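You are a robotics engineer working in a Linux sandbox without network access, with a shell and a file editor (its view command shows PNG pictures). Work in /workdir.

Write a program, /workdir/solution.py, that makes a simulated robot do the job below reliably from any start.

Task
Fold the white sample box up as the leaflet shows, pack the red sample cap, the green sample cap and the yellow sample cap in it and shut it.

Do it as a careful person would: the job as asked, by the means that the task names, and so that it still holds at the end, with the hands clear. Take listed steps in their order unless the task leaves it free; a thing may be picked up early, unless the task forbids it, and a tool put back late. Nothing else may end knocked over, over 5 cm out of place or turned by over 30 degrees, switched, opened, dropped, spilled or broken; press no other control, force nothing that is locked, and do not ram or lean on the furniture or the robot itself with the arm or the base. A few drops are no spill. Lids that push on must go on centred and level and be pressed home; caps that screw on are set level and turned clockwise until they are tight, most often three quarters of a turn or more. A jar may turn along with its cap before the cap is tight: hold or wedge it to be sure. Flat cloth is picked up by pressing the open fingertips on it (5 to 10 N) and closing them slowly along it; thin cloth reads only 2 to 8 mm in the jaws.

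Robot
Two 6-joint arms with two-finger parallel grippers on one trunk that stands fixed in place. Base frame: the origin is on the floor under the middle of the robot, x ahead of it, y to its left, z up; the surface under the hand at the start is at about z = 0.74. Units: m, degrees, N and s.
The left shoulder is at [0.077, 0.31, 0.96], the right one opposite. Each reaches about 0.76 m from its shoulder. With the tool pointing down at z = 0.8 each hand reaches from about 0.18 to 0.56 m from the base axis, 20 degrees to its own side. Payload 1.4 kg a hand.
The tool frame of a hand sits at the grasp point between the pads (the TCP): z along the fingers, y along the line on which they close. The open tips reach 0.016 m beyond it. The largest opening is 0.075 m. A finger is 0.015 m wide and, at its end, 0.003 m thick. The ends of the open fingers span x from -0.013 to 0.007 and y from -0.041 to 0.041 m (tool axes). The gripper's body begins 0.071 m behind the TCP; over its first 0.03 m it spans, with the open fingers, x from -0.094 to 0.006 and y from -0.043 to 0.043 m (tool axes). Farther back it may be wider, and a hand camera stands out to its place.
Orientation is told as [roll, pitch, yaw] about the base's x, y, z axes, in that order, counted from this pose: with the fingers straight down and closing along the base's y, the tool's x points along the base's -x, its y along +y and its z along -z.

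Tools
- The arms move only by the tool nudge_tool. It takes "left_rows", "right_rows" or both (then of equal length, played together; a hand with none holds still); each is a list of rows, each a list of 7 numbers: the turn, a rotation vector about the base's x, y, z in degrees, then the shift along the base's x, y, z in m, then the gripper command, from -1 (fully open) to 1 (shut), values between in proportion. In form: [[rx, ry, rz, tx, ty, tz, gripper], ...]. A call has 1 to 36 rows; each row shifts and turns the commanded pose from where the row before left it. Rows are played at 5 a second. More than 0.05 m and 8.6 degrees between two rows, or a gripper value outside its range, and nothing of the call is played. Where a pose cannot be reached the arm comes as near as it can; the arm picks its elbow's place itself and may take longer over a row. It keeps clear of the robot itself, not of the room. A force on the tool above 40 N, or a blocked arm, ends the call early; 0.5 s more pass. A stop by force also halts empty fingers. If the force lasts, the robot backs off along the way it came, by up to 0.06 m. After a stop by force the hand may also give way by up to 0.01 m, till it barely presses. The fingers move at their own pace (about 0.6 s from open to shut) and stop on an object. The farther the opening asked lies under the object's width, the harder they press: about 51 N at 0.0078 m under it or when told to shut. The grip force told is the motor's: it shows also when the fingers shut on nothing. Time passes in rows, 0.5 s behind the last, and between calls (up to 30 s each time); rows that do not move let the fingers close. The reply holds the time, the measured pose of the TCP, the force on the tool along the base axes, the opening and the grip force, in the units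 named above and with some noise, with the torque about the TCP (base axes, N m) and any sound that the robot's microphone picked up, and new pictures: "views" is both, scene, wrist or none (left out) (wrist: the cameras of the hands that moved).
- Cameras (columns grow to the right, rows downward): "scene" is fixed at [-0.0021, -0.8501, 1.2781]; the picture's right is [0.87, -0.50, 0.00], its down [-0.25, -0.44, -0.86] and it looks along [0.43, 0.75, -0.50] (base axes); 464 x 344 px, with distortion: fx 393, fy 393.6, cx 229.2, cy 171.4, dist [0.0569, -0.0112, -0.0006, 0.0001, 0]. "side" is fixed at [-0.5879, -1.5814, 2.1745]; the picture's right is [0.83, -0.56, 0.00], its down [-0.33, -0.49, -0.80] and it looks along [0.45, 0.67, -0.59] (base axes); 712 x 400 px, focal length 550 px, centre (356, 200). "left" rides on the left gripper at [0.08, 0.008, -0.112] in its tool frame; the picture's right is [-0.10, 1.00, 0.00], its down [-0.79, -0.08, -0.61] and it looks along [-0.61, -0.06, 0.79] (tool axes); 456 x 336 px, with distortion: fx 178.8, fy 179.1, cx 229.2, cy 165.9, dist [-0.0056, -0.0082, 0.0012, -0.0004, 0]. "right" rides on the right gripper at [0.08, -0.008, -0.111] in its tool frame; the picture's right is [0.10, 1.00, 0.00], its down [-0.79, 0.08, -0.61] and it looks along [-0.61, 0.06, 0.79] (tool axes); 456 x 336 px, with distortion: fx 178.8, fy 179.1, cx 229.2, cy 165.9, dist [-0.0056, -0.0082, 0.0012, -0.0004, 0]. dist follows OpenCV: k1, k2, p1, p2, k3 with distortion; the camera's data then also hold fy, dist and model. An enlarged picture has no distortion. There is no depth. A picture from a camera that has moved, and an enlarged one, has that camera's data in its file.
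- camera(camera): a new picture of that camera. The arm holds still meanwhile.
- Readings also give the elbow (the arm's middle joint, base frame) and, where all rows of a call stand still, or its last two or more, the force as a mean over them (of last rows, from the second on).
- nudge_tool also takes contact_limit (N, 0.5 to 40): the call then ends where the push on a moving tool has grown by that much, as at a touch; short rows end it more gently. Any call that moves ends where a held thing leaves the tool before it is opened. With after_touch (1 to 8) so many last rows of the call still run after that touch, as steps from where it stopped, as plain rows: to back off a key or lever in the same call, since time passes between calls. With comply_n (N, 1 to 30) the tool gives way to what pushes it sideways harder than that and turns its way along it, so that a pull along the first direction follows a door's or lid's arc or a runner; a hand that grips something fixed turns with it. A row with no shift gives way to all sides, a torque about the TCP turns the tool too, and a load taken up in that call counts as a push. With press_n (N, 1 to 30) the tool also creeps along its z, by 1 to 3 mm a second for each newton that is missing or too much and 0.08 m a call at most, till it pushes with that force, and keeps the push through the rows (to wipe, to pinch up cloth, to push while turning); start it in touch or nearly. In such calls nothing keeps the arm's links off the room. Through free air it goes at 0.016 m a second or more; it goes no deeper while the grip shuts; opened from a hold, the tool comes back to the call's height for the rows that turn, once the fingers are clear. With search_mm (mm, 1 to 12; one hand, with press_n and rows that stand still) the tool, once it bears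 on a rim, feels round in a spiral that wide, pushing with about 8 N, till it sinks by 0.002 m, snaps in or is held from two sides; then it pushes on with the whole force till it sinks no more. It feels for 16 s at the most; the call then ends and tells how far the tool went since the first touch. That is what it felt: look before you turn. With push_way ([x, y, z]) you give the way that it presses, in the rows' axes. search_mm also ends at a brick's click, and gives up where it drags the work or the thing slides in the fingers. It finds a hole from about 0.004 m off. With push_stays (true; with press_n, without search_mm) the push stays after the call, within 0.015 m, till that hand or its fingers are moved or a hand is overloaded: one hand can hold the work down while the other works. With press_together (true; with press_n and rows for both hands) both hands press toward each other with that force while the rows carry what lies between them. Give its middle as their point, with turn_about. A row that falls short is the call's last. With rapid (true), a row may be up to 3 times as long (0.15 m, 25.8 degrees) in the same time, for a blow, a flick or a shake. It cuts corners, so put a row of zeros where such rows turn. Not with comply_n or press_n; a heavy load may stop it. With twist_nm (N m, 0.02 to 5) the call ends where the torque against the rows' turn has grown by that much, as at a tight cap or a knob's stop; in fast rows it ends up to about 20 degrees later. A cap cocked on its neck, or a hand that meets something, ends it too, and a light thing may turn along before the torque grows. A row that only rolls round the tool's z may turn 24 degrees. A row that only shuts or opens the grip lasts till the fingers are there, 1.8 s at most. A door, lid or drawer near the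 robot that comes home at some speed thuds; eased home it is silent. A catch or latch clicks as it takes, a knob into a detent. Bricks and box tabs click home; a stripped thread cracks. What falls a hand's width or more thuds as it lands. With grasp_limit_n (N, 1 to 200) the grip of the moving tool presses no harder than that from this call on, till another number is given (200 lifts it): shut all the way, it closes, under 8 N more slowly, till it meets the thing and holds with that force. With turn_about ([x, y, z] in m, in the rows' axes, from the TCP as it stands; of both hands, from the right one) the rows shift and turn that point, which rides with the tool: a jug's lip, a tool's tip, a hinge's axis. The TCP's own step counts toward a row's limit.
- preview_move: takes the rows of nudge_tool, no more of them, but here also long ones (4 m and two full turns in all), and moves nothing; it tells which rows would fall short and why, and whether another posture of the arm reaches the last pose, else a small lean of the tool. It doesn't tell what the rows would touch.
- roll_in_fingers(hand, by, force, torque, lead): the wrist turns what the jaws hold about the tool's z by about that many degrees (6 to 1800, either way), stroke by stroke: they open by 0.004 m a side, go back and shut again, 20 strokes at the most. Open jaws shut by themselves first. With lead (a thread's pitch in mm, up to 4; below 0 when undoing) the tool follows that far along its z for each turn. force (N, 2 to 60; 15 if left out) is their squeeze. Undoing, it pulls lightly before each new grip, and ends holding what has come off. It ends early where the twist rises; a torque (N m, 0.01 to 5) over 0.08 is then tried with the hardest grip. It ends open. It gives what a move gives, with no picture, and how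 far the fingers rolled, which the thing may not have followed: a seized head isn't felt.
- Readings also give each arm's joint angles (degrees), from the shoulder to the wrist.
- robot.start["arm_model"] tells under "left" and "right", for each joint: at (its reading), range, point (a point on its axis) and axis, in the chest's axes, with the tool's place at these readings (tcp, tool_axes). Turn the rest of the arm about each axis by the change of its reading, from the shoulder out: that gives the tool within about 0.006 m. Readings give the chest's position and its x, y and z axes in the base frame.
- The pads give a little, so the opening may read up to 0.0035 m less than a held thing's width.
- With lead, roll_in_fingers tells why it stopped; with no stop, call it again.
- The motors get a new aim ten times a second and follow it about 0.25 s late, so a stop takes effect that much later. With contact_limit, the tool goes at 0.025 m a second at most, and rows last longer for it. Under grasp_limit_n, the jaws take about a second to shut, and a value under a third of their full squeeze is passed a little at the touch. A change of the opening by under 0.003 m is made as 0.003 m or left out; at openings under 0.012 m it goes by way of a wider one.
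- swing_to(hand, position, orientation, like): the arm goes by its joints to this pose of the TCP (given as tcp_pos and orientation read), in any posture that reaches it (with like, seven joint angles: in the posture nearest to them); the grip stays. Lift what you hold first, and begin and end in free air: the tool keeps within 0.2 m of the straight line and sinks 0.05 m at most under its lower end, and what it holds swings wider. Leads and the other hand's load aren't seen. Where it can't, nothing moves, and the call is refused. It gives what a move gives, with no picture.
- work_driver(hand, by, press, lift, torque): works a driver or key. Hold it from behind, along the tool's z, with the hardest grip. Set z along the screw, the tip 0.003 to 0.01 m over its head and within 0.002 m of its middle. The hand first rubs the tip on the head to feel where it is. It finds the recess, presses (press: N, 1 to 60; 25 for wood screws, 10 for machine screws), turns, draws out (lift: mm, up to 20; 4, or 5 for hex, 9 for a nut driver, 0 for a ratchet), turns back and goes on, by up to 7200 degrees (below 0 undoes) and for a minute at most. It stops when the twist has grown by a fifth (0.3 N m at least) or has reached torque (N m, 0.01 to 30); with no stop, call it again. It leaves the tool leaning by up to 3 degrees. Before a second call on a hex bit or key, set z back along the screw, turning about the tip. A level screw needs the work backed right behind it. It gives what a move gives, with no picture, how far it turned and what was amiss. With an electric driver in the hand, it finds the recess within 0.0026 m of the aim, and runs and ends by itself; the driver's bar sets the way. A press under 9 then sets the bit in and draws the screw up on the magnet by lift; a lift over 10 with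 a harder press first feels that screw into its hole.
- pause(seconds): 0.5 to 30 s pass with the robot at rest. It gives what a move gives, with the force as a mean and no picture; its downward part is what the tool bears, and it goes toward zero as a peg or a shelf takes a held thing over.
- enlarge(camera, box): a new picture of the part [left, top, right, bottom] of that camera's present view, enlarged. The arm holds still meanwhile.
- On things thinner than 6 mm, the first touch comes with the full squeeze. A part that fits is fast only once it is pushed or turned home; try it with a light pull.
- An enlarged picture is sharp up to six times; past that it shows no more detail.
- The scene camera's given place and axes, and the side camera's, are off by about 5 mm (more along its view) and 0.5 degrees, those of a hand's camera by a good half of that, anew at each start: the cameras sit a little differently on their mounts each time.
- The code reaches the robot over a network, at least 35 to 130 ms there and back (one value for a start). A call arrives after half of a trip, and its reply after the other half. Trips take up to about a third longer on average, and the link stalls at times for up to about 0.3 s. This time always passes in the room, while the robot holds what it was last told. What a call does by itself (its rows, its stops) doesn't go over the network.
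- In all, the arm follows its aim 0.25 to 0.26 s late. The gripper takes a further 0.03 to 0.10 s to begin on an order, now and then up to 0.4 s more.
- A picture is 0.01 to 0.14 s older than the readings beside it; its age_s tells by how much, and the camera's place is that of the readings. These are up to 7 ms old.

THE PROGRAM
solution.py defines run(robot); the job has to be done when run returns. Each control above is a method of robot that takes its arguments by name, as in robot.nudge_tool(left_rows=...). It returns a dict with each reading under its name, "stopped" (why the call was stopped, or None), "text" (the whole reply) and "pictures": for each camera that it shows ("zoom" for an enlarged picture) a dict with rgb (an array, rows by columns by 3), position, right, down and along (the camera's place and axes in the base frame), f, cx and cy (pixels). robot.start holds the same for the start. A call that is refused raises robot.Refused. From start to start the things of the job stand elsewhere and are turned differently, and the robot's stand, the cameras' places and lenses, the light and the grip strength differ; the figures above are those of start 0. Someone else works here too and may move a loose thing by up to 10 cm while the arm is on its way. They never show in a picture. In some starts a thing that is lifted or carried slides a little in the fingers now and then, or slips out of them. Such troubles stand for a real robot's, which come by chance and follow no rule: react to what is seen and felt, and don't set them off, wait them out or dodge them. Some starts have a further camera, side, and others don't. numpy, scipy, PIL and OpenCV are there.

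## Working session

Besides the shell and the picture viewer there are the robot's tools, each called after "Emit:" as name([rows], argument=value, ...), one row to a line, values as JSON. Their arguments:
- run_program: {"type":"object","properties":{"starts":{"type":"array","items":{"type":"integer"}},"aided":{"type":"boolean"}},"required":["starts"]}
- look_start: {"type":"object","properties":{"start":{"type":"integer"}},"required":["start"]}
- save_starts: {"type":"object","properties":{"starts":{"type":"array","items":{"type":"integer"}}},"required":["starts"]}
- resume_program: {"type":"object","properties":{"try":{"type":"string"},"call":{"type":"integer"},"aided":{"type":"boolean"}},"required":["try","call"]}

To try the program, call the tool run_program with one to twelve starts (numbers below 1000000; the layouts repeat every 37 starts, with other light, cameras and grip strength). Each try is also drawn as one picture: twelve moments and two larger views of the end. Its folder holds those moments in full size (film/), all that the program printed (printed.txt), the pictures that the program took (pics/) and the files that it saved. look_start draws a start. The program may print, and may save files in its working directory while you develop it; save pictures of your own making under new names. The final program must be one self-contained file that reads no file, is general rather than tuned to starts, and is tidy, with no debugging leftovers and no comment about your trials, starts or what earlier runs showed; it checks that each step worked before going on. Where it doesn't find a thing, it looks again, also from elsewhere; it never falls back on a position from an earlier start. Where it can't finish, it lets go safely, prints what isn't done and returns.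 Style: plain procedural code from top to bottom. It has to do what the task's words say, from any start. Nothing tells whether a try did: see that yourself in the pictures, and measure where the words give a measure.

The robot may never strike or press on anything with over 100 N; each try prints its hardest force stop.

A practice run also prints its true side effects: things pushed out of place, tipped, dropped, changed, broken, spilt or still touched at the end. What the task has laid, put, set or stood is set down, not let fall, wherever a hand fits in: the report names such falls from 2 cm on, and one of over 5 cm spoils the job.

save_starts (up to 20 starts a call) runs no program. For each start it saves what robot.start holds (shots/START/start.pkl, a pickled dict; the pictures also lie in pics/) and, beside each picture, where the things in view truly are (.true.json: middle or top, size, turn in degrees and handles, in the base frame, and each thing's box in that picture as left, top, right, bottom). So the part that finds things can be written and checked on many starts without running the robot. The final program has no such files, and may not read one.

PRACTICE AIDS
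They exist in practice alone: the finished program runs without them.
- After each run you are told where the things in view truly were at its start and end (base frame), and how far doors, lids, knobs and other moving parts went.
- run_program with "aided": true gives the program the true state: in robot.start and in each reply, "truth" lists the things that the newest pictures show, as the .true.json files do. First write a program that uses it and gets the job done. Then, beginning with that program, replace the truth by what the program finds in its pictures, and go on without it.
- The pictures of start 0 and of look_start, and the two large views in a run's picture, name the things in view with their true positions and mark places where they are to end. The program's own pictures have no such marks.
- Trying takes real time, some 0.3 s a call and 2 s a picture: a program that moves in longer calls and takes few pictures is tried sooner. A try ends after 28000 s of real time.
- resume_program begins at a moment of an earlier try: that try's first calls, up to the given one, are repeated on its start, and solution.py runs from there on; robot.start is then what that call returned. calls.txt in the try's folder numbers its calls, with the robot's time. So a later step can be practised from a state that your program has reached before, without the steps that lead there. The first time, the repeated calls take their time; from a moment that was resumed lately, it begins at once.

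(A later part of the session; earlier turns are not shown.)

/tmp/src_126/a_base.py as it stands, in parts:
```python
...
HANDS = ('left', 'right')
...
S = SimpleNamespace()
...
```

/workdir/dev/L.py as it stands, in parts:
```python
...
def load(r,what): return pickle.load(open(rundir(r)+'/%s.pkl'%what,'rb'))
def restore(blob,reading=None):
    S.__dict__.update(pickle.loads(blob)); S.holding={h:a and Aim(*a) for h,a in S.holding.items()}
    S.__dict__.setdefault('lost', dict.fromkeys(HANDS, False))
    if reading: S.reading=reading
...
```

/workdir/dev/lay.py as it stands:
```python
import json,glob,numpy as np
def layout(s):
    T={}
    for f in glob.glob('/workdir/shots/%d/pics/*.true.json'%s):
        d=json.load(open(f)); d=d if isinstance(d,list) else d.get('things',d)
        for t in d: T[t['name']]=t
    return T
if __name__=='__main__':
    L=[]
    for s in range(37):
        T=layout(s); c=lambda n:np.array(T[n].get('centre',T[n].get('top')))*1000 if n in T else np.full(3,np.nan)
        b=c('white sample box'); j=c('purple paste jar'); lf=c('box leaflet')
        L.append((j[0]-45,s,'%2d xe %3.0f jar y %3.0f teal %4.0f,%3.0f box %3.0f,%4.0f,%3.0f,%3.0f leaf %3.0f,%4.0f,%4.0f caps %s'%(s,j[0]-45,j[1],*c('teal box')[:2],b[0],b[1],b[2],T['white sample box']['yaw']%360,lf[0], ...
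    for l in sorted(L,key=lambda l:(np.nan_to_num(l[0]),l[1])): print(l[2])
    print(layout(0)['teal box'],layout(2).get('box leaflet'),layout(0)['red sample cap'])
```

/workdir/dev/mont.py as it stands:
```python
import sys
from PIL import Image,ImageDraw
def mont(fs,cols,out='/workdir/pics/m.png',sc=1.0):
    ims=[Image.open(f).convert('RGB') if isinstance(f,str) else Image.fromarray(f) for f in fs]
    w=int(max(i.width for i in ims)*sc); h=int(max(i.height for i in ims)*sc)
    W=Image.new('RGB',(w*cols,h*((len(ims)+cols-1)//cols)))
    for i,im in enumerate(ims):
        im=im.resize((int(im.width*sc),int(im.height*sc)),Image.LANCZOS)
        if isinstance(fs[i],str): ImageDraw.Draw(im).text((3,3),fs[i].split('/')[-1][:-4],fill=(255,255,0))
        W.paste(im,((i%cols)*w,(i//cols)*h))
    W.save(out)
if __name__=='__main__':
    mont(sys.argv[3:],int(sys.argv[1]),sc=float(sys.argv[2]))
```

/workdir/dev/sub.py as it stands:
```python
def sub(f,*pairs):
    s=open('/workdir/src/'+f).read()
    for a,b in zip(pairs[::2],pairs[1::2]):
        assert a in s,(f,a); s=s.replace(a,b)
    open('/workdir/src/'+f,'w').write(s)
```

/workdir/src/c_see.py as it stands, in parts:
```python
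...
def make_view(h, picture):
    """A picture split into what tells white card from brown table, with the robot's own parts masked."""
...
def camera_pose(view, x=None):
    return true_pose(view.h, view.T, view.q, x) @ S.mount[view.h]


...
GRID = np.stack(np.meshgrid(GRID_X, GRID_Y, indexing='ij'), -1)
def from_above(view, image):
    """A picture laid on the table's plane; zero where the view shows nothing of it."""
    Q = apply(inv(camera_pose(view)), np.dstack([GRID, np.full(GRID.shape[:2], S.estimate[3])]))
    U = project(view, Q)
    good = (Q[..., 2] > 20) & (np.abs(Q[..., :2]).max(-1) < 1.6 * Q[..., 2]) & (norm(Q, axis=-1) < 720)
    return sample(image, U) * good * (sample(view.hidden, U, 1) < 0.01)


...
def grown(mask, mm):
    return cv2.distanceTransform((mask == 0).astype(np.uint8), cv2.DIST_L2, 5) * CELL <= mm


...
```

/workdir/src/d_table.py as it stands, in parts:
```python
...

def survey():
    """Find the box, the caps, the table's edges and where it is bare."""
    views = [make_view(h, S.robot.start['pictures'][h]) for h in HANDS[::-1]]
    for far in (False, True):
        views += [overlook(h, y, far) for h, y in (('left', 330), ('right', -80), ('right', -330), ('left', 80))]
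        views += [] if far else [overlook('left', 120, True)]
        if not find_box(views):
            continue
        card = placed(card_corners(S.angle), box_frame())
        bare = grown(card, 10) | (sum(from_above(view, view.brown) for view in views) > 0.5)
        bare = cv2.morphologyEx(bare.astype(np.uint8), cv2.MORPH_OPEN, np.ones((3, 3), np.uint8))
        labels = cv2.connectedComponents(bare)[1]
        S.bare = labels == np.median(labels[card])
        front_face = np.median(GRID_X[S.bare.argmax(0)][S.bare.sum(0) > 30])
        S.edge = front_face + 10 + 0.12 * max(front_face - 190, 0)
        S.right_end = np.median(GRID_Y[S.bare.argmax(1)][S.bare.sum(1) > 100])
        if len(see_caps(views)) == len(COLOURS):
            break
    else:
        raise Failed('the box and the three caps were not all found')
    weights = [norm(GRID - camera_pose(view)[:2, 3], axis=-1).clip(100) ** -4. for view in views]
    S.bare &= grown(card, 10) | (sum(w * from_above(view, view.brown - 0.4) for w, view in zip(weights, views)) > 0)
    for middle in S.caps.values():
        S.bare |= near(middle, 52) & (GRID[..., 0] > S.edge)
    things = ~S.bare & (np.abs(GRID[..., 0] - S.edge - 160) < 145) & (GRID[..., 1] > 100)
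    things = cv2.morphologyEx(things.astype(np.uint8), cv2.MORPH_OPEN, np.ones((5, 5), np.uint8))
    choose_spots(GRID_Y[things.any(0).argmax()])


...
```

```bash
cd /workdir; cat src/e_fold.py
```

```text
# ---------------------------------------------------------------- folding the tray

def outward(name):
    return vec(*-CARD[name].normals[0])


def known(*names):
    return not any(n in S.unknown for n in names)


def folded(name, least):
    return lambda: known(name) and S.angle[name] >= least


def pinch(name, C, L, R0, level, squeeze, top):
    """Pin the card behind a flat panel's hinge with one fingertip, pinch the panel's edge and tilt it up."""
    h, d, w = 'right', outward(name), 75

    def aim(x, z, tilt, w, force=0, jaws=None, share=0.):
        R = rot(tilt * np.cross(d, Z)) @ R0
        tip = fingertip(R, -d, w)
        at = tip * [1, 1 - 2 * share, 1]
        return Aim(C + x * d + z * Z + R @ (at - tip), R, w if jaws is None else jaws, -force * Z, at)

    x = L + 6 - w
    travel(h, aim(x, 70, level, w))
    look(h)
    settle(h, aim(x, 13, level, w), step=25)
    move(h, aim(x, 3, level, w, 2, share=0.5), step=3, wait=1)
    move(h, aim(x, 3, level, w, 21, share=0.3), wait=1)
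    expect(name, 10, anywhere=(0, 40))
    move(h, aim(x, 3, level, w, 21, 0, 0.3), wait=7, grasp_limit_n=14)
    w = opening(h)
    x = (where(h, fingertip(R0, -d, w)) - C) @ d
    forget(h)
    move(h, aim(x, 3, level, w, 25, 0, 0.1), step=30)
    tilts = [aim(x, 3, tilt, w, np.interp(tilt, [14, top], [26, 21]), 0) for tilt in np.linspace(0, top, 6)]
    move(h, *tilts, step=45, turn=8.4, wait=1, grasp_limit_n=squeeze)
    move(h, aim(x, 3, top, 75, 6), step=40, wait=1)
    move(h, aim(x - 4, 12, top, 75), aim(x - 4, 30, 10, 75), aim(x + 50, 85, 0, 75), grasp_limit_n=200)
    may_have_moved(8, 3)
    inspect(h)
    return w


def crease(name, C, L, R, top):
    """Pinch a panel until its edge stays off the table. Where the pinning fingertip slid, it gets more of the load."""
    level = -2.6
    for squeeze in (20, 23, 17, 21, 14):
        if S.angle[name] >= 9 or overhangs(name, C, L):
            return
        park('left')
        release('right')
        level += 1.3 if pinch(name, C, L, R, level, squeeze, top) < L + 12 else -0.7
    if S.angle[name] < 9:
        raise Mishap('a panel does not come up')


def overhangs(name, C, L):
    return apply(box_frame(), C + L * outward(name))[0] < S.edge


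def can_be_lifted(name, C, L):
    """A panel's edge has to stand well out over the table's, or lie well on the table and clear of the robot."""
    x = apply(box_frame(), C + L * outward(name))[0]
    return x < S.edge - 12 or x > max(S.edge + 16, 252) or S.angle[name] > 25


def push_over(h, name, C, L, R, w, end, push, presses=(), dwell=0):
    """Lift a panel by its edge with one finger's pad, fold it over to `end` and press the fold down.

    Once the panel is well up, the push slants toward the fingertip that holds the card, lest the card turn about it.
    """
    d, r = outward(name), L - 10
    at, along = fingertip(R, d, w), np.cross(Z, d)
    slant = np.clip((S.holding[other(h)].P - C) @ along / 200, -0.3, 0.3) * along

    def aim(x, z, F=vec()):
        return Aim(C + x * d + z * Z, R, w, F, at)

    def by_edge(angle, under, off=0., F=vec()):
        c, s = cos_sin(angle)
        return aim(L * c + 3 * s - 0.75 + off + under * R[:, 2] @ d, L * s - under, F)

    def arc(angle):
        c, s = cos_sin(angle)
        if angle > 90:
            F = np.interp(angle, [60, 160], [32, 39]) * push / r * (c * Z + s * (slant - d))
            return aim(r * c + 3 * s, 3 + r * s - 3 * c, F)
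        F = np.interp(angle, [start, start + 12, 40, 60, 85], [-1, 1, 1.5, 1.5, 0]) * Z
        F += np.interp(angle, [60, 75], [1, 0.8]) * push * (np.clip((angle - 55) / 20, 0, 1) * slant - d)
        return by_edge(angle, np.interp(angle, [55, 75, 90], [12, 14, 9]), 0, F)

    c, s = cos_sin(S.angle[name])
    travel(h, aim(L * c + 12, max(80, L * s + 25)))
    look(h)
    start, (c, s) = min(S.angle[name], 27), cos_sin(S.angle[name])
    move(h, aim(L * c + 10, L * s + 12))
    settle(h, aim(L * c + 7, max(6, L * s - 10)), step=12)
    expect(name, 0.57 * end, anywhere=(0, 130))
    if L * s < 42:
        angle = np.degrees(np.arctan2(s, c))
        under = 12 if overhangs(name, C, L) else min(12, L * s + 2)
        move(h, by_edge(angle, under, 6, -Z), step=4, wait=1)
        move(h, by_edge(angle, under, 0, -push * d - Z), step=12, wait=1)
        move(h, *map(arc, np.linspace(angle, 62, 11)[1:]), wait=1)
    for angle in np.linspace(76, end, int((end - 76) / 14) + 1):
        if cos_sin(angle)[0] < c:
            trace(h, [arc(angle)], gain=0.5, most=30, times=3 if angle > 100 else 1)
    forget(h)
    for force in presses:
        z = max((where(h, at) - C)[2] - 5, 6)
        move(h, aim(2 - r, z, -force * (Z + 0.15 * d)), step=15, wait=1)
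    if dwell:
        call('pause', seconds=dwell)
    back = [aim(r * c + 3, r * s + 6) for c, s in zip(*cos_sin(np.linspace(160 if presses else end, 90, 5)))]
    move(h, *back, aim(15, r + 5), aim(20, 90))


def side_hand(s, y_left, y_right):
    """The hand that folds a panel on that side of the card, and its orientation; the other one holds the card down."""
    if s > 0:
        if not S.holding['right']:
            park('left')
        hold('right', vec(0, y_right, 3), pointing(0, (0, 25)), 25)
        return 'left', pointing(270, (0, -20), (13, 0))
    release('right')
    hold('left', vec(32, y_left, 3), pointing(0, (12, -29)), 20)
    return 'right', pointing(90, (0, 20), (-8, 0))


def fold_side(s, effort):
    name, C, L = ('side', s), vec(86.4 * s, 50), 51.6
    go_to(S.tray_spot, 25, 8, lambda: can_be_lifted(name, C, L))
    crease(name, C, L, pointing(90, (0, 10)), 27)
    h, R = side_hand(s, -52, 52)
    for t in (1, -1):
        expect(('ear', s, t), S.angle['ear', s, t], 1)
    push_over(h, name, C * [1, -s, 1], L, R, 75, 135, 5.5, (11, 19, 27 + effort), 2 + 4 * effort)
    expect(name, 90, anywhere=(0, 130))
    for t in (1, -1):
        expect(('ear', s, t), -39, anywhere=(-70, 30))
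    inspect(h)


def finger_points(w):
    return np.vstack([A[:4] * t + A[4:] * (1 - t) for A in hand_parts(w)[:4] for t in np.linspace(0, 1, 8)])


def ear_hand(s, t):
    """The hand that works at a corner of the tray and its orientation there; the other one holds the floor down."""
    go_to(S.tray_spot if t > 0 else S.front_spot, 28, 10)
    if t > 0:
        release('right')
        hold('left', vec(35, -52, 3), pointing(0, (12, -28)))
        return 'right', pointing(295, (0, 20))
    if not S.holding['right']:
        park('left')
    hold('right', vec(0, 30, 3), pointing(0, (0, 20)))
    return 'left', pointing(45, (0, -20)) if s > 0 else pointing(55, (18, -25))


def fold_ear(s, t, effort):
    """Sweep an ear round with the shut fingers, till it lies nearly against its side."""
    name, (h, upright) = ('ear', s, t), ear_hand(s, t)

    def aim(angle, more=0., force=0.):
        fingers = (finger_points(0) - TIP) @ R.T
        side = 90 - 13 * np.clip(angle / 90 - 1, 0, 1) ** 1.5
        F = panel_frames({**S.angle, ('side', s): side, name: angle})[name]
        off = (fingers[fingers[:, 2] < 22] @ F[:3, 2]).max() + more
        return Aim(apply(F, (117 * s, np.interp(angle, [-40, 30], [124, 134]) * t, -off)), R, 0, force * F[:3, 2])

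    R = upright
    for _ in range(2):
        a = aim(S.angle[name], 12)
        R = eased(h, a._replace(R=upright), [a.P + 45 * Z], 21)
    travel(h, shifted(aim(S.angle[name], 12), 45 * Z))
    expect(name, S.angle[name], 6)
    look(h)
    start = S.angle[name]
    settle(h, shifted(aim(start, 12), 33 * Z), times=1)
    move(h, aim(start, 12))
    expect(name, 90, anywhere=(-60, 130))
    expect(('side', s), 80, 8)
    angles = [*np.linspace(178, start + 10, int((178 - start) / 25) + 1)[::-1], 178]
    trace(h, [aim(a, 0, np.interp(a, [-40, 178], [0.3, 1.8 + 0.4 * effort])) for a in angles], most=30)
    if effort:
        call('pause', seconds=3 * effort)
    forget(h)
    move(h, *map(aim, np.linspace(158, 80, 4)), shifted(aim(75), 55 * Z))
    inspect(h)


def stand_side(s, effort):
    """Nudge a side upright, push by push. Leaning in it would stop the wall top, and leaning out its ear would."""
    name, (h, R) = ('side', s), ear_hand(s, -1)
    inward = 1 if S.angle[name] < 90 else -1
    fingers = (finger_points(0) - TIP) @ R.T

    def aim(angle, rise=0.):
        F = panel_frames({**S.angle, name: angle})[name]
        off = (inward * fingers[fingers[:, 2] < 16] @ F[:3, 2]).max()
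        return Aim(apply(F, (124 * s, -60 if s > 0 else -70, 1.5 - inward * (1.5 + off))) + rise * Z, R)

    clear, goal = S.angle[name] - 13 * inward, 89.7 - 5 * inward
    travel(h, aim(clear, 50))
    look(h)
    settle(h, aim(clear, 25), times=1)
    poses = [command(h, a) for a in (aim(clear, 50), aim(clear), aim(goal))]
    for _ in range(5):
        play({h: poses[1:2]}, wait=1)
        play({h: poses[2:]}, step=2.5, wait=2)
        play({h: poses[1::-1]})
        expect(name, inward * max(inward * goal, inward * S.angle[name]), 4)
        look(h)
        missing = 89.7 - S.angle[name]
        if inward * missing < 1:
            break
        poses[2] = frame(p=-0.8 * s * np.clip(missing, -6, 6) * box_frame()[:3, 0]) @ poses[2][0], 0
        goal = S.angle[name] + np.clip(missing, -6, 6)


def crease_inner(effort):
    go_to(S.tray_spot, 30, 10)
    crease('inner', vec(45, -149.6), 50.4, pointing(0), 33)
    move('right', Aim(vec(0, -100, 120), pointing(0, (0, 20))), step=30)


def raise_front(effort):
    """Lift the front wall by the edge of the inner wall, so that it stays half up."""
    h, R, L = ear_hand(1, -1)[0], pointing(0, (10, 0), (0, -12)), 104
    at = fingertip(R, -Y, 60)

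    def aim(y, z, F=vec()):
        return Aim(vec(0, -91.6 - y, z), R, 60, F, at)

    def arc(angle):
        c, s = cos_sin(angle)
        F = 2.4 * min(1, (angle - 7) / 15) * vec(0, s, c) + np.interp(angle, [20, 60], [4, 0]) * vec(0, c, -s)
        return aim(L * c, L * s - np.interp(angle, [7, 45, 100], [10, 12, 25]), F)

    travel(h, aim(L + 10, 70))
    look(h)
    settle(h, aim(L + 9, 4), step=15)
    move(h, aim(L, 3, 4 * Y), step=12, wait=1)
    expect('front', 42, anywhere=(0, 80))
    expect('top', 2, 5)
    expect('inner', 15, 6)
    for first, last in ((7, 35), (35, 65), (65, 95)):
        move(h, *map(arc, np.linspace(first, last, 5)[1:]), wait=1)
        learn(h, arc(last), most=30)
    forget(h)
    move(h, aim(70, 75), aim(90, 75), aim(100, 115))
    inspect(h)


def at_wall(y, z, lean, w, forward=0., up=0.):
    R = pointing(0, (15, 0), (0, -lean))
    return Aim(vec(0, y, z), R, w, vec(0, forward, up), fingertip(R, Y, w))


def roll_front(h):
    """Push the front wall upright with one finger and roll the inner wall over it with the other."""
    def arc(angle):
        (c, s), force = cos_sin(angle), np.interp(angle, [40, 60, 92], [0, 2.5, 4])
        return at_wall(-91.6 - 38 * c - 3 * s, 2 + 38 * s - 3 * c, np.interp(angle, [30, 90], [45, 60]), 0, force * s, force * c)

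    travel(h, at_wall(-165, 110, 18, 0))
    look(h)
    move(h, at_wall(-195, 90, 45, 0), at_wall(-180, 40, 45, 0))
    settle(h, at_wall(-140, 18, 45, 0), times=1)
    expect('front', 52, anywhere=(20, 100))
    expect('top', 50, 15)
    expect('inner', 55, 20)
    over = [(-95, 52, 62, 19, 3.2, 1.5), (-86, 68, 62, 34, 2.6, 1.5), (-76, 82, 62, 50, 2.2, 1), (-68, 87, 60, 56, 2.2, -1),
            (-60, 81, 53, 58, 2.5, -2.5), (-55, 72, 45, 57, 2.7, -3.2), (-52, 62, 36, 54, 2.8, -3.7),
            (-51, 53, 27, 50, 3, -3.8), (-52, 44, 18, 46, 3.5, -3.5)]
    trace(h, [*map(arc, (45, 60, 75, 88)), *(at_wall(*p) for p in over)], most=50)
    move(h, at_wall(-55, 34, 10, 43, 2, -3.5), step=10)
    for force in (3, 5, 7, 9, 12):
        move(h, at_wall(-57, 20, 3, 40, 0, -force), step=10, wait=1)
        if where(h)[2] < 20:
            break
    forget(h)


def work_tabs(h, z, squeeze, leans):
    """Grip both walls down to that height and tilt the grip, which shears the inner one down till its tabs click home."""
    move(h, at_wall(-86, z, leans[0], 0), steady=False, step=4, wait=5, grasp_limit_n=squeeze)
    for lean in leans[1:]:
        if not S.clicked:
            move(h, at_wall(-86, z, lean, 0, 0, -2), steady=False, turn=4, wait=1)
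    move(h, at_wall(-78, 20, 10, 20), steady=False, turn=5, wait=2)


def lock_front(effort):
    h = ear_hand(1, -1)[0]
    if folded('front', 80)():
        expect('top', 72, 8)
        expect('inner', 105, 8)
        travel(h, at_wall(-70, 100, 0, 36))
        look(h)
        settle(h, at_wall(-70, 66, 0, 36), times=1)
        move(h, at_wall(-70, 20, 0, 36), step=10, wait=1)
        forget(h)
    else:
        roll_front(h)
    for z, squeeze, *leans in ((15, 35, 0, -8, 10, -12, 10, -13), (22, 35, 10, -13), (20, 40, 10, -13, 12, -13), (22, 20, 10, -13),
                               (32, 25, 10, -13), (22, 35, 10, -13)):
        work_tabs(h, z, squeeze, leans)
        if S.clicked:
            expect_locked(2)
            break
    move(h, at_wall(-72, 24, 0, 32), steady=False, wait=1, grasp_limit_n=200)
    move(h, at_wall(-72, 100, 0, 32))
    inspect(h)


def expect_locked(doubt):
    for name, angle in (('front', 89.5), ('top', 82), ('inner', 97), (('side', 1), 90.5), (('side', -1), 90.5),
                        (('ear', 1, -1), 90), (('ear', -1, -1), 90)):
        expect(name, angle, doubt)


def front_locked():
    return S.clicked and folded('front', 80)()


def go_to(spot, mm, degrees, suits=lambda: True):
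    """See to it that the box is at a spot, with no cap where the hands work."""
    if not front_locked():
        for colour in caps_in_the_way():
            put_aside(colour)
    for force in (7, 9, 12, 14, 0):
        if is_at(spot, mm, degrees) and suits():
            return
        if force and front_locked():
            carry(spot)
        elif force:
            for goal in stations(spot)[1:]:
                drag(goal, force)
    raise Mishap('the box did not get to its place')
```

```bash
cd /workdir; cat src/f_lid.py src/z_run.py
```

```text
# ---------------------------------------------------------------- packing, and the lid

PLACES = (vec(0, 42), vec(-36, -20), vec(36, -20))


def in_box(colour):
    return apply(inv(box_frame()), vec(*S.caps[colour]))[:2]


def is_packed(colour):
    x, y = in_box(colour)
    return abs(x) < 46 and -42 < y < 60


def pack(colour, effort):
    def place():
        others = [in_box(c) for c in COLOURS if c != colour]
        P = max(PLACES, key=lambda P: min(62, *norm(P[:2] - others, axis=1)))
        return apply(box_frame(), P)[:2], 3

    go_to(S.packing_spot, 35, 15)
    if not move_cap(colour, place, LEANS, into_box=True):
        put_aside(colour)


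def fold_wing(s, effort):
    name, C, L = ('wing', s), vec(82 * s, 276), 43.5
    go_to(S.lid_spot, 25, 8, lambda: can_be_lifted(name, C, L))
    crease(name, C, L, pointing(90, (0, 10)), 25)
    h, R = side_hand(s, 174, 288)
    push_over(h, name, vec(82, 208) if s > 0 else C, L, R, 75, 160, 4.5 + 0.5 * effort, (7 + 2 * effort,), 1 + 3 * effort)
    inspect(h)


def fold_flap(effort):
    C, L = vec(0, 316), 43
    go_to(S.lid_spot, 30, 10)
    crease('flap', C, L, pointing(0), 25)
    release('right')
    travel('right', Aim(vec(0, 340, 110), pointing(0, (0, 8)), 35))
    hold('left', vec(5, 188, 3), pointing(0, (12, -34)), 16)
    push_over('right', 'flap', C, L, pointing(0, (0, 8)), 35, 125 + 10 * effort, 4.8)
    inspect('right')


def across(angle):
    return vec(0, *cos_sin(angle))


def on_lid(angle, along, off=0.):
    """A point along the lid, and off its inner face, when back wall and lid together have turned by that angle."""
    return vec(0, 91.6, 1.5) + 51 * across(min(90, 0.84 * angle)) + along * across(angle) + off * across(angle + 90)


def lid_angle():
    return S.angle['back'] + S.angle['lid']


def steady_tray():
    """Rest the left hand's fingers on the front wall, out of the lid's way."""
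    a = Aim(vec(0, -85, 55), pointing(90, (0, -43)), at=vec(-18, 0, 3))
    release('left')
    travel('left', shifted(a, 50 * Z))
    look('left')
    settle('left', shifted(a, 10 * Z))
    move('left', a._replace(F=-2 * Z), step=4, wait=1)
    move('left', a._replace(F=vec(0, 1.5, -11)), step=15, wait=1)


def lift_lid(effort):
    """Raise the lid by its flap, so that it stays off the table."""
    def aim(angle, w=0, force=0.):
        R = pointing(0, (min(25, 0.6 * angle), 0), (0, 90 - 0.8 * angle - S.angle['flap']))
        return Aim(on_lid(angle, 173.4) + 24 * across(angle + S.angle['flap']), R, w, force * across(angle + 90))

    start = lid_angle()
    travel('right', shifted(aim(start, 36), 55 * Z))
    look('right')
    settle('right', shifted(aim(start, 36), 35 * across(start + S.angle['flap'])), times=1)
    move('right', aim(start, 36), wait=1)
    move('right', aim(start), wait=5, grasp_limit_n=12)
    if not 0.3 < opening('right') < 9:
        raise Mishap('the flap is not in the jaws')
    expect('back', 10, anywhere=(0, 60))
    expect('lid', 3, anywhere=(-20, 40))
    move('right', *[aim(a, 0, 0.7) for a in np.linspace(start, 55, 9)[1:]], wait=15)
    move('right', *map(aim, (44, 33, 22)), wait=1)
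    move('right', aim(22, 40), wait=2, grasp_limit_n=200)
    move('right', shifted(aim(22, 40), 45 * across(22 + S.angle['flap'])))
    inspect('right')


def swing_lid():
    """Push the lid over from behind; the hand opens as it goes, so that one finger stays behind the back wall.

    A lid that is creased already would set its wings on the ears, so then the back wall is pushed upright first.
    """
    def aim(angle):
        R, w = pointing(0, (0, np.interp(angle, [50, 110], [45, 25]))), np.interp(angle, [55, 110], [0, 54])
        along = np.interp(angle, [50, 120], [150, 48])
        P = on_lid(angle, along, -4) if angle > 45 else on_lid(angle, 173.4) - 45 * across(45) - 5 * across(135)
        way = across(angle + 90 if angle < 120 else np.interp(angle, [120, 140], [235, 265]))
        return Aim(P, R, w, np.interp(angle, [0, 90, 180], [40, 120, 190]) / along * way, fingertip(R, -Y, w))

    def low(y, z, lean, w, forward=0., down=0.):
        R = pointing(0, (0, lean))
        return Aim(vec(0, y, z), R, w, vec(0, -forward, -down), fingertip(R, -Y, w))

    edge = Aim(vec(0, 316), pointing(0, (0, 45)))
    travel('right', shifted(edge, vec(0, 45, 72)))
    if S.angle['lid'] > 30:
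        settle('right', low(185, 48, 48, 0))
        path = [low(*step) for step in ((131, 50, 48, 0), (111, 56, 46, 0, 1.5), (90, 61, 42, 0, 2.5, 0.5),
                                        (73, 72, 34, 30, 3, 1), (60, 77, 28, 54, 2.5, 2))] + [aim(154)]
    else:
        settle('right', shifted(edge, vec(0, 20, 6.5)))
        move('right', shifted(edge, vec(0, -20, 5.5)), step=10, wait=1)
        path = [aim(angle) for angle in (25, 45, 65, 85, 103, 120, 133, 145, 154)]
    expect('back', 50, anywhere=(0, 100))
    expect('lid', 50, anywhere=(-10, 100))
    trace('right', path, gain=0.6, most=30, limit=20)
    forget('right')
    move('right', aim(154)._replace(P=where('right', aim(154).at), F=-4 * Z), wait=1)


def tuck():
    """Lay a finger flat against the flap to bend it in, and lower the lid with the other; the right hand backs the box.

    Once the flap is behind the front wall the jaws open, which frees the finger from under the lid's edge.
    """
    def aim(angle, along, tilt, w=75, forward=0., down=0.):
        R = pointing(0, (8, 0), (0, min(180 - angle - tilt, 8)))
        return Aim(on_lid(angle, along, -2), R, w, forward * across(angle + 180) - down * Z, fingertip(R, Y, w))

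    def behind(force):
        return Aim(vec(0, 95.5, 44), pointing(0, (0, 40)), F=-force * Y)

    forget('left')
    before = where('right')
    move('left', *[Aim(vec(0, y, z), pointing(90, (0, -43)), at=vec(6, 0, 16)) for y, z in ((-66, 63), (-66, 70), (-140, 80))])
    travel('left', shifted(aim(128, 140, 20), vec(0, -170, 40)))
    S.estimate[:2] += box_frame()[:2, :2] @ (where('right') - before)[:2]
    move('left', shifted(aim(128, 140, 20), 35 * Z))
    settle('left', aim(128, 140, 20))
    move('left', aim(138, 138, 20), aim(148, 135, 20, down=0.5), aim(157, 132, 20, down=1), step=10, wait=1)
    forget('right')
    move('right', shifted(behind(0), vec(0, 18, 46)), shifted(behind(0), 15 * Y))
    settle('right', shifted(behind(0), 9 * Y), times=1)
    for *step, back in ((157, 128, 20, 75, 0.5, 1, 1.5), (157, 118, 22, 66, 3, 1, 3.5), (157, 106, 23, 63, 6, 1.5, 6),
                        (163, 106, 23, 63, 6, 1.5, 6), (168.5, 106, 23, 63, 6, 2, 6), (168.5, 110, 21, 63, 1.5, 2, 2.5),
                        (169, 114, 16, 75, 0, 2, 1.5), (171, 118, 8, 75, 0, 2, 1), (174, 120, 0, 75, 0, 2, 0.5),
                        (178.5, 120, -8, 75, 0, 3, 0)):
        play({'left': [command('left', aim(*step))], 'right': [command('right', behind(back))]}, step=10, wait=1)
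    move('right', shifted(behind(0), vec(0, 35, 8)), shifted(behind(0), vec(0, 70, 20)))
    call('pause', seconds=4)
    move('left', aim(177, 120, -8), aim(173, 120, -8), step=4, wait=1)
    move('left', aim(160, 130, 12), shifted(aim(160, 130, 12), vec(0, -110, 50)))
    may_have_moved(10, 2)


def see_lid():
    """A shut box shows no cap and has the outline of one; a lid whose flap or wings stay outside springs open."""
    park('right')
    a = Aim(vec(15, -90, 165), pointing(0), 75)
    travel('left', a._replace(R=eased('left', a)))
    view = take_view('left')
    S.unknown.clear()
    for name, angle, doubt in (('back', 88, 2), ('lid', 90, 4), ('flap', 88, 0)):
        expect(name, angle, doubt)
    if see_caps([view]) or not absorb(view, 0.75):
        expect('back', 48, anywhere=(0, 100))
        expect('lid', 40, anywhere=(-10, 100))
        expect('flap', 55, 10)
        inspect('left')


def shut_lid(effort):
    go_to(S.lid_spot, 30, 10)
    steady_tray()
    if lid_angle() < 8:
        lift_lid(effort)
    swing_lid()
    tuck()
    see_lid()


# ---------------------------------------------------------------- the job

def begin(robot):
    S.__dict__.clear()
    S.robot, S.reading, S.clicked = robot, robot.start, False
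    S.arm = {h: arm_model(robot.start, h) for h in HANDS}
    S.sent = {h: (read_pose(h), 75) for h in HANDS}
    S.bias = {h: np.zeros(6) for h in HANDS}
    S.holding, S.held_at, S.lost = dict.fromkeys(HANDS), None, dict.fromkeys(HANDS, False)
    S.mount, S.mounts_seen = {}, {h: [] for h in HANDS}
    S.estimate = np.r_[400, 0, 180, TABLE_Z, np.zeros(48)].astype(float)
    S.cov = np.diag(np.r_[0, 0, 0, 6, ARM_SPREAD, ARM_SPREAD] ** 2)
    S.angle, S.doubt, S.unknown = dict.fromkeys(HINGES, 0.), dict.fromkeys(HINGES, 0.), {}
    S.edge, S.caps = 0, {}


def recover():
    """Free both hands and see afresh where the box and the caps are."""
    back_off()
    y = S.estimate[1]
    views = [overlook('left', 330), overlook('right', np.clip(y - 60, -330, -80)), overlook('right', -380),
             overlook('left', np.clip(y + 150, 0, 200))]
    if not find_box(views):
        raise Mishap('the box is not seen')
    see_caps(views)


def achieve(what, done, action, *arguments, tries=5, needed=True):
    """Do a step, with more effort each time, until its result is seen."""
    upset = False
    for effort in range(tries + 1):
        try:
            if upset:
                recover()
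            upset = False
            if done():
                return
            if effort < tries:
                action(*arguments, min(effort, 2))
        except Mishap as trouble:
            print('Trouble before %s: %s' % (what, trouble))
            upset = True
    if needed or upset:
        raise Failed('could not see to it that ' + what)


def clear_caps():
    achieve('the caps are out of the way', lambda: not caps_in_the_way(), lambda _: put_aside(caps_in_the_way()[0]), tries=8)


def do_job():
    survey()
    clear_caps()
    achieve('the card lies where it is folded', lambda: is_at(S.tray_spot, 12, 4), lambda _: go_to(S.tray_spot, 12, 4))
    for s in (1, -1):
        achieve('a side is up', folded(('side', s), 87.5), fold_side, s)
    for s in (-1, 1):
        achieve('a back ear is in', folded(('ear', s, 1), 78), fold_ear, s, 1)
    achieve('the inner wall is off the table', folded('inner', 9), crease_inner)
    for s in (-1, 1):
        achieve('a front ear is in', folded(('ear', s, -1), 84), fold_ear, s, -1)
    for s in (1, -1):
        achieve('a side is upright', lambda: abs(S.angle['side', s] - 89.7) < 1.3, stand_side, s, tries=3, needed=False)
    achieve('the front wall is up', folded('front', 30), raise_front)
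    achieve('the tabs are locked', front_locked, lock_front)
    expect_locked(0)
    achieve('the tray stands by the caps', lambda: is_at(S.packing_spot, 25, 10), lambda _: go_to(S.packing_spot, 25, 10))
    for colour in COLOURS:
        achieve('the %s cap is packed' % colour, lambda: is_packed(colour), pack, colour, tries=6)
    for s in (1, -1):
        achieve('a wing is up', folded(('wing', s), 90), fold_wing, s)
    achieve('the flap is up', folded('flap', 48), fold_flap)
    achieve('the lid is shut', lambda: known('back', 'lid') and lid_angle() > 173, shut_lid, tries=4)


def run(robot):
    begin(robot)
    try:
        do_job()
        print('The box is folded, packed and shut.')
    except (Failed, Mishap) as trouble:
        print('The job is not finished:', trouble)
    back_off()
```

View /workdir/pics/m.png

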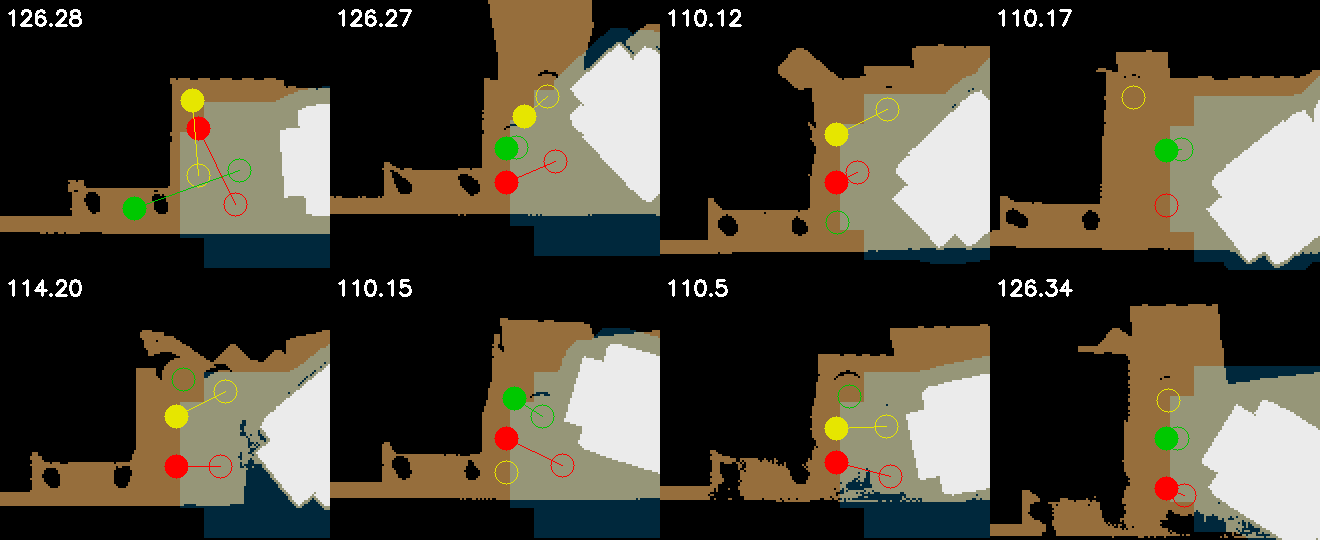

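```bash
cd /workdir; cat dev/L.py dev/ov.py dev/pv.py; ls runs | wc -l; nproc; python3 dev/lay.py 2>&1 | head -45
```

```text
"""offline access to the program and to a run's records"""
import sys,glob,pickle,types,os
os.chdir('/workdir')
exec(''.join(open(f).read() for f in sorted(glob.glob('/workdir/src/*.py'))))
np.set_printoptions(suppress=True,linewidth=220)
def rundir(r): return sorted(glob.glob("/workdir/runs/%s"%(r.replace(".","_start") if "." in r else r+"*")))[0]
def load(r,what): return pickle.load(open(rundir(r)+'/%s.pkl'%what,'rb'))
def restore(blob,reading=None):
    S.__dict__.update(pickle.loads(blob)); S.holding={h:a and Aim(*a) for h,a in S.holding.items()}
    S.__dict__.setdefault('lost', dict.fromkeys(HANDS, False))
    if reading: S.reading=reading
def _chain(a,b,r,n): return [(*(np.array(a,float)+(np.array(b,float)-a)*t),r) for t in np.linspace(0,1,n)]
_BODY=np.array([(x,y,-75,13) for x in(-84,-58,-32,-6) for y in(-31,0,31)]+_chain((-44,0,-112),(-44,0,-175),29,4)+_chain((0,0,-150),(60,0,-131),9,4)+[(90,0,-121,19)],float)
_FINGER=np.array([(0,1.6,13,3),(0,2,4,4),(-10,2,4,4),(1,3,-9,5),(-22,3,-9,5),(1,6,-24,6),(-18,6,-24,6),(-36,6,-24,6),(-4,13,-50,11),(-30,13,-50,11),(-52,13,-48,11),(-72,13,-56,10),(-88,13,-60,8)],float)
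def spheres(h,q,w):
    T,pts,axs=forward(h,q)
    F=_FINGER+[0,w/2,0,0]; H=np.vstack([F,F*[1,-1,1,1],_BODY]); H=np.c_[apply(T,H[:,:3]),H[:,3]]
    out=(pts[4]-pts[5])@axs[4]; o=axs[4]*np.sign(out); c=pts[4]-o*abs(out)
    wrist=[(*(c+o*40),36),(*(c+o*66),36),(*c,30),(*pts[3],36),(*((pts[3]+c+o*70)/2),28)]
    A=np.vstack([H,wrist,_chain(pts[2],pts[3],33,8)[:-1],_chain(pts[1],pts[2],36,8)])
    return A,['finger']*26+['rail']*12+['motor']*4+['cam']*5+['wrist']*5+['fore']*7+['upper']*8
def arm_gap(ql,wl,qr,wr):
    A,na=spheres('left',ql,wl); B,nb=spheres('right',qr,wr)
    G=norm(A[:,None,:3]-B[None,:,:3],axis=2)-A[:,None,3]-B[None,:,3]; i,j=np.unravel_index(G.argmin(),G.shape)
    return '%4.0f %s/%s'%(G.min(),na[i],nb[j])
"""ov.py RUN n...: the views of these calls with the outline that the program expected after its fit (green hit, red miss)"""
exec(open('/workdir/dev/L.py').read())
from mont import mont
def rgb_of(p): return p if 'rgb' in p else dict(p,rgb=cv2.imdecode(p['png'],1))
def prepare(v):
    restore(v['S'],v['reading']); S.mounts_seen={h:[0]*9 for h in HANDS}; return make_view(v['h'],rgb_of(v['picture']))
def drawn(view,v,sc=2):
    im=cv2.resize(rgb_of(v['picture'])['rgb'],None,fx=sc,fy=sc,interpolation=cv2.INTER_CUBIC)
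    o=outline(view,inv(box_frame())@camera_pose(view),S.angle); r,clear=find_edges(view,o,np.full(len(o.P),1.3))
    for u,ok in zip(o.U,(clear>0.15)&(np.abs(r)<2.2*o.noise)): cv2.circle(im,tuple(((u+.5)*sc-.5).round().astype(int).tolist()),1,(0,255,0) if ok else (255,0,0),-1)
    cv2.putText(im,str(v['n']),(5,22),0,.7,(255,255,0),2); return im
if __name__=='__main__':
    out=[]
    for n in sys.argv[1:]:
        if '.' in n or n[0]=='0' or n[0]=='r': V=load(n.lstrip('r'),'views'); continue
        v=[v for v in V if v['n']==int(n)][0]; view=prepare(v); print(n,absorb(view),list(S.unknown)); out.append(drawn(view,v))
    mont(out,2 if len(out)>1 else 1,sc=1 if len(out)<2 else 0.7)
"""pv.py RUN.START n... : plain views"""
exec(open('/workdir/dev/L.py').read())
V={v['n']:v for v in load(sys.argv[1],'views')}
I=[cv2.imdecode(V[int(n)]['picture']['png'],1)[...,::-1] for n in sys.argv[2:]]
while len(I)%3 and len(I)>3: I.append(I[0]*0)
cv2.imwrite('pics/m.png',np.vstack([np.hstack(I[i:i+3]) for i in range(0,len(I),3)]))
174
2
21 xe nan jar y nan teal  nan,nan box 387,-109,741,157 leaf nan, nan, nan caps 366,214 536,247 267,183
34 xe nan jar y nan teal  nan,nan box 333,-141,741,148 leaf nan, nan, nan caps 284,113 428,134 525,158
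 2 xe 190 jar y 345 teal  420,430 box 409,-180,741,172 leaf nan, nan, nan caps 278,177 496,147 381,129
 3 xe 190 jar y 245 teal  420,330 box 489,-146,741,171 leaf nan, nan, nan caps 236,162 401,129 273,-37
13 xe 190 jar y 345 teal  nan,nan box 402, -93,741,143 leaf nan, nan, nan caps 258,242 485,190 389,146
29 xe 190 jar y 295 teal  420,380 box 423,-169,741,165 leaf nan, nan, nan caps 275, 55 334,193 473,215
10 xe 240 jar y 245 teal  nan,nan box 423,-248,741,152 leaf nan, nan, nan caps 329, 58 379,154 273,165
12 xe 240 jar y 245 teal  nan,nan box 426,-192,741,223 leaf nan, nan, nan caps 420, 98 300,155 579, 24
14 xe 240 jar y 195 teal  470,280 box 401,-302,741,148 leaf nan, nan, nan caps 294, 35 428, 95 552, 28
17 xe 240 jar y 345 teal  nan,nan box 388,-146,741,220 leaf nan, nan, nan caps 334,160 474,127 603,252
22 xe 240 jar y 395 teal  nan,nan box 482, -58,741,166 leaf nan, nan, nan caps 333,226 448,228 553,286
32 xe 240 jar y 345 teal  nan,nan box 466,-157,741,158 leaf nan, nan, nan caps 562,135 410,253 426,158
35 xe 240 jar y 395 teal  nan,nan box 414,-102,741,145 leaf nan, nan, nan caps 363,186 370,312 470,255
36 xe 240 jar y 245 teal  nan,nan box 478,-236,741,358 leaf nan, nan, nan caps 297, 85 612,143 439,152
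 0 xe 290 jar y 295 teal  nan,nan box 533,-187,741,173 leaf nan, nan, nan caps 353,183 356,  6 591,193
 1 xe 290 jar y 295 teal  nan,nan box 505,-209,741,160 leaf nan, nan, nan caps 322,-41 330,138 649,199
 5 xe 290 jar y 245 teal  520,330 box 454,-226,741,193 leaf nan, nan, nan caps 333, 23 535,130 464, 35
 6 xe 290 jar y 395 teal  520,480 box 514,  64,741,163 leaf nan, nan, nan caps 373,306 319,205 622,302
 7 xe 290 jar y 295 teal  nan,nan box 467,-203,741,168 leaf nan, nan, nan caps 470,183 382,127 646,131
 8 xe 290 jar y 245 teal  520,330 box 467,-224,741,171 leaf nan, nan, nan caps 521, 21 680, 39 361,164
15 xe 290 jar y 245 teal  nan,nan box 492,-201,741,164 leaf nan, nan, nan caps 361, 20 482, 72 343,161
18 xe 290 jar y 395 teal  nan,nan box 415, -91,741,166 leaf nan, nan, nan caps 341,253 492,227 651,242
19 xe 290 jar y 295 teal  nan,nan box 452,-128,741,153 leaf nan, nan, nan caps 640,115 501,206 533,103
20 xe 290 jar y 295 teal  nan,nan box 460,-249,741,219 leaf nan, nan, nan caps 368, 49 586,139 554, 35
24 xe 290 jar y 345 teal  nan,nan box 524,-148,741,176 leaf nan, nan, nan caps 371,122 516,146 677, 97
26 xe 290 jar y 295 teal  520,380 box 449,-278,741,201 leaf nan, nan, nan caps 521,199 481, 20 613,172
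28 xe 290 jar y 195 teal  nan,nan box 467,-303,741,186 leaf nan, nan, nan caps 346, 13 433,  3 419,108
33 xe 290 jar y 245 teal  nan,nan box 501,-213,741,156 leaf nan, nan, nan caps 474, 54 395,148 655, 39
 4 xe 340 jar y 395 teal  nan,nan box 506,-145,741,178 leaf nan, nan, nan caps 403,203 742,218 594,281
 9 xe 340 jar y 345 teal  nan,nan box 493,-125,741,214 leaf nan, nan, nan caps 397,161 533,175 643,245
11 xe 340 jar y 345 teal  570,430 box 484,-158,741,203 leaf nan, nan, nan caps 483,157 437,251 593,143
16 xe 340 jar y 295 teal  570,380 box 478,-183,741,148 leaf nan, nan, nan caps 429,175 590,108 749,170
23 xe 340 jar y 295 teal  nan,nan box 497,-176,741,153 leaf nan, nan, nan caps 403,202 451,106 601, 68
25 xe 340 jar y 345 teal  nan,nan box 494,-191,741,182 leaf nan, nan, nan caps 388,130 632, 87 674,183
27 xe 340 jar y 245 teal  nan,nan box 545,-194,741,133 leaf nan, nan, nan caps 453, 35 491,138 618, 61
30 xe 340 jar y 345 teal  nan,nan box 482,-157,741,159 leaf nan, nan, nan caps 473,244 411,124 624,192
31 xe 340 jar y 345 teal  nan,nan box 502,-161,741,212 leaf nan, nan, nan caps 453,248 516,120 652,169
Traceback (most recent call last):
  File "/workdir/dev/lay.py", line 15, in <module>
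    print(layout(0)['teal box'],layout(2).get('box leaflet'),layout(0)['red sample cap'])
          ~~~~~~~~~^^^^^^^^^^^^
KeyError: 'teal box'
```

```bash
cd /workdir; cat > dev/q2.py <<'E'
exec(open('/workdir/dev/L.py').read())
rows=[]
for r in sys.argv[1:]:
    V=[v for v in load(r,'views') if 'survey' in v['stack']]
    vs=[v for v in V if v['h']=='left'][:3]
    I=[]
    for v in vs:
        rgb=cv2.imdecode(v['picture']['png'],1); I.append(rgb[...,::-1])
    v=vs[-1]; restore(v['S'],v['reading']); S.mounts_seen={h:[0]*9 for h in HANDS}
    view=make_view('left',dict(v['picture'],rgb=cv2.imdecode(v['picture']['png'],1)))
    I=[I[1],I[2],np.dstack([view.brown*255,view.pale*255,view.hidden*255]).astype(np.uint8)]
    rows.append(np.hstack(I))
cv2.imwrite('pics/m.png',np.vstack(rows))
E
python3 dev/q2.py 114.20 110.5 126.34
```

```text
(no output)
```

View /workdir/pics/m.png

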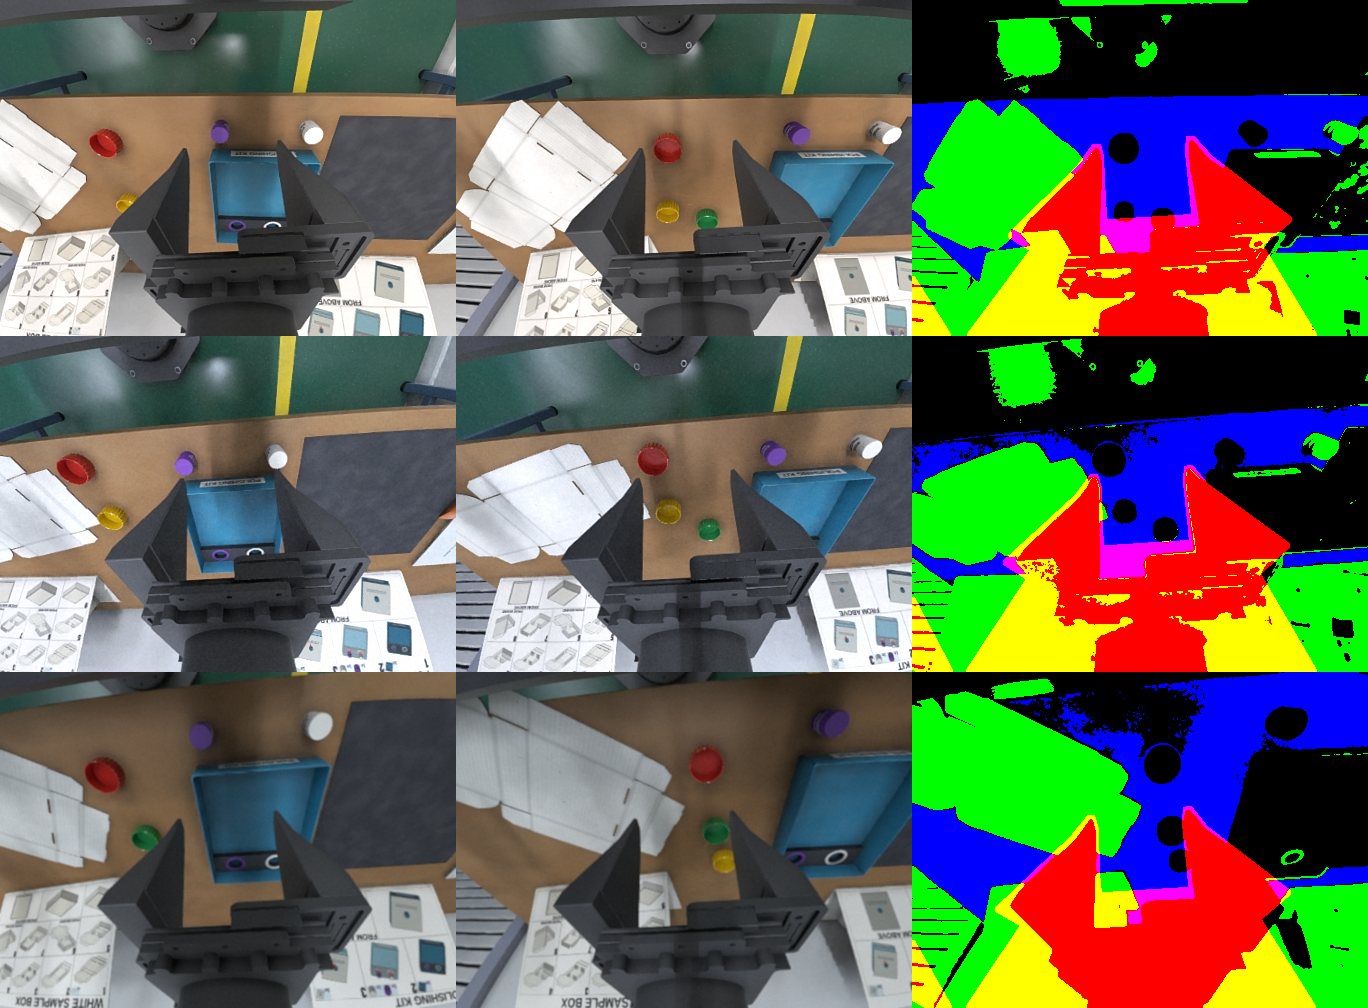

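```bash
cd /workdir; cat > dev/e.py <<'E'
exec(open('/workdir/dev/sub.py').read())
sub('d_table.py','''    weights = [norm(GRID - camera_pose(view)[:2, 3], axis=-1).clip(100) ** -4. for view in views]
    S.bare &= grown(card, 10) | (sum(w * from_above(view, view.brown - 0.4) for w, view in zip(weights, views)) > 0)
''','''    S.bare &= grown(card, 10) | (sum(map(table_vote, views)) > 0)
''')
sub('d_table.py','''def survey():''','''def table_vote(view):
    """Where a view speaks for bare table, in shadow too, and where against it; the nearer a place, the more it counts."""
    brownish = view.warm > 0.45 * np.median(np.r_[view.warm[view.brown], 0.3])
    return from_above(view, brownish - 0.4) * norm(GRID - camera_pose(view)[:2, 3], axis=-1).clip(100) ** -4.


def survey():''')
E
python3 dev/e.py; python3 dev/sv.py 126.28 126.27 110.12 110.17 114.20 110.15 110.5 126.34
```

```text
126.28 16s box 456,-306,185 (467,-303,186) e278 r-700 lid-15 r(530,105 l13 h40 r22,18) g(330,260 l13 h72 r22,6) y(600,120 l37 h40 r19,7)
126.27 18s box 536,-198,133 (545,-194,133) e334 r-650 lid25 r(395,160 l0 h40 r22,22) g(480,160 l0 h40 r22,19) y(560,115 l31 h40 r22,22)
110.12 15s box 426,-186,224 (426,-192,223) e239 r-635 lid25 r(395,160 l7 h40 r22,18) y(515,160 l25 h40 r22,16)
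110.17 11s box 380,-152,218 (388,-146,220) e228 r-550 lid30 g(475,160 l7 h40 r22,22)
114.20 13s box 449,-250,219 (460,-249,219) e278 r-490 lid30 r(360,160 l7 h40 r22,22) y(485,160 l19 h40 r22,22)
110.15 13s box 493,-203,163 (492,-201,164) e295 r-650 lid5 r(430,160 l0 h40 r22,19) g(530,140 l7 h40 r22,18)
110.5 13s box 447,-229,192 (454,-226,193) e289 r-650 lid15 r(355,160 l7 h40 r22,20) y(450,160 l13 h40 r22,18)
126.34 13s box 334,-144,148 (333,-141,148) e190 r-600 lid30 r(255,110 l-8 h40 r22,20) g(430,160 l7 h40 r22,22)
```

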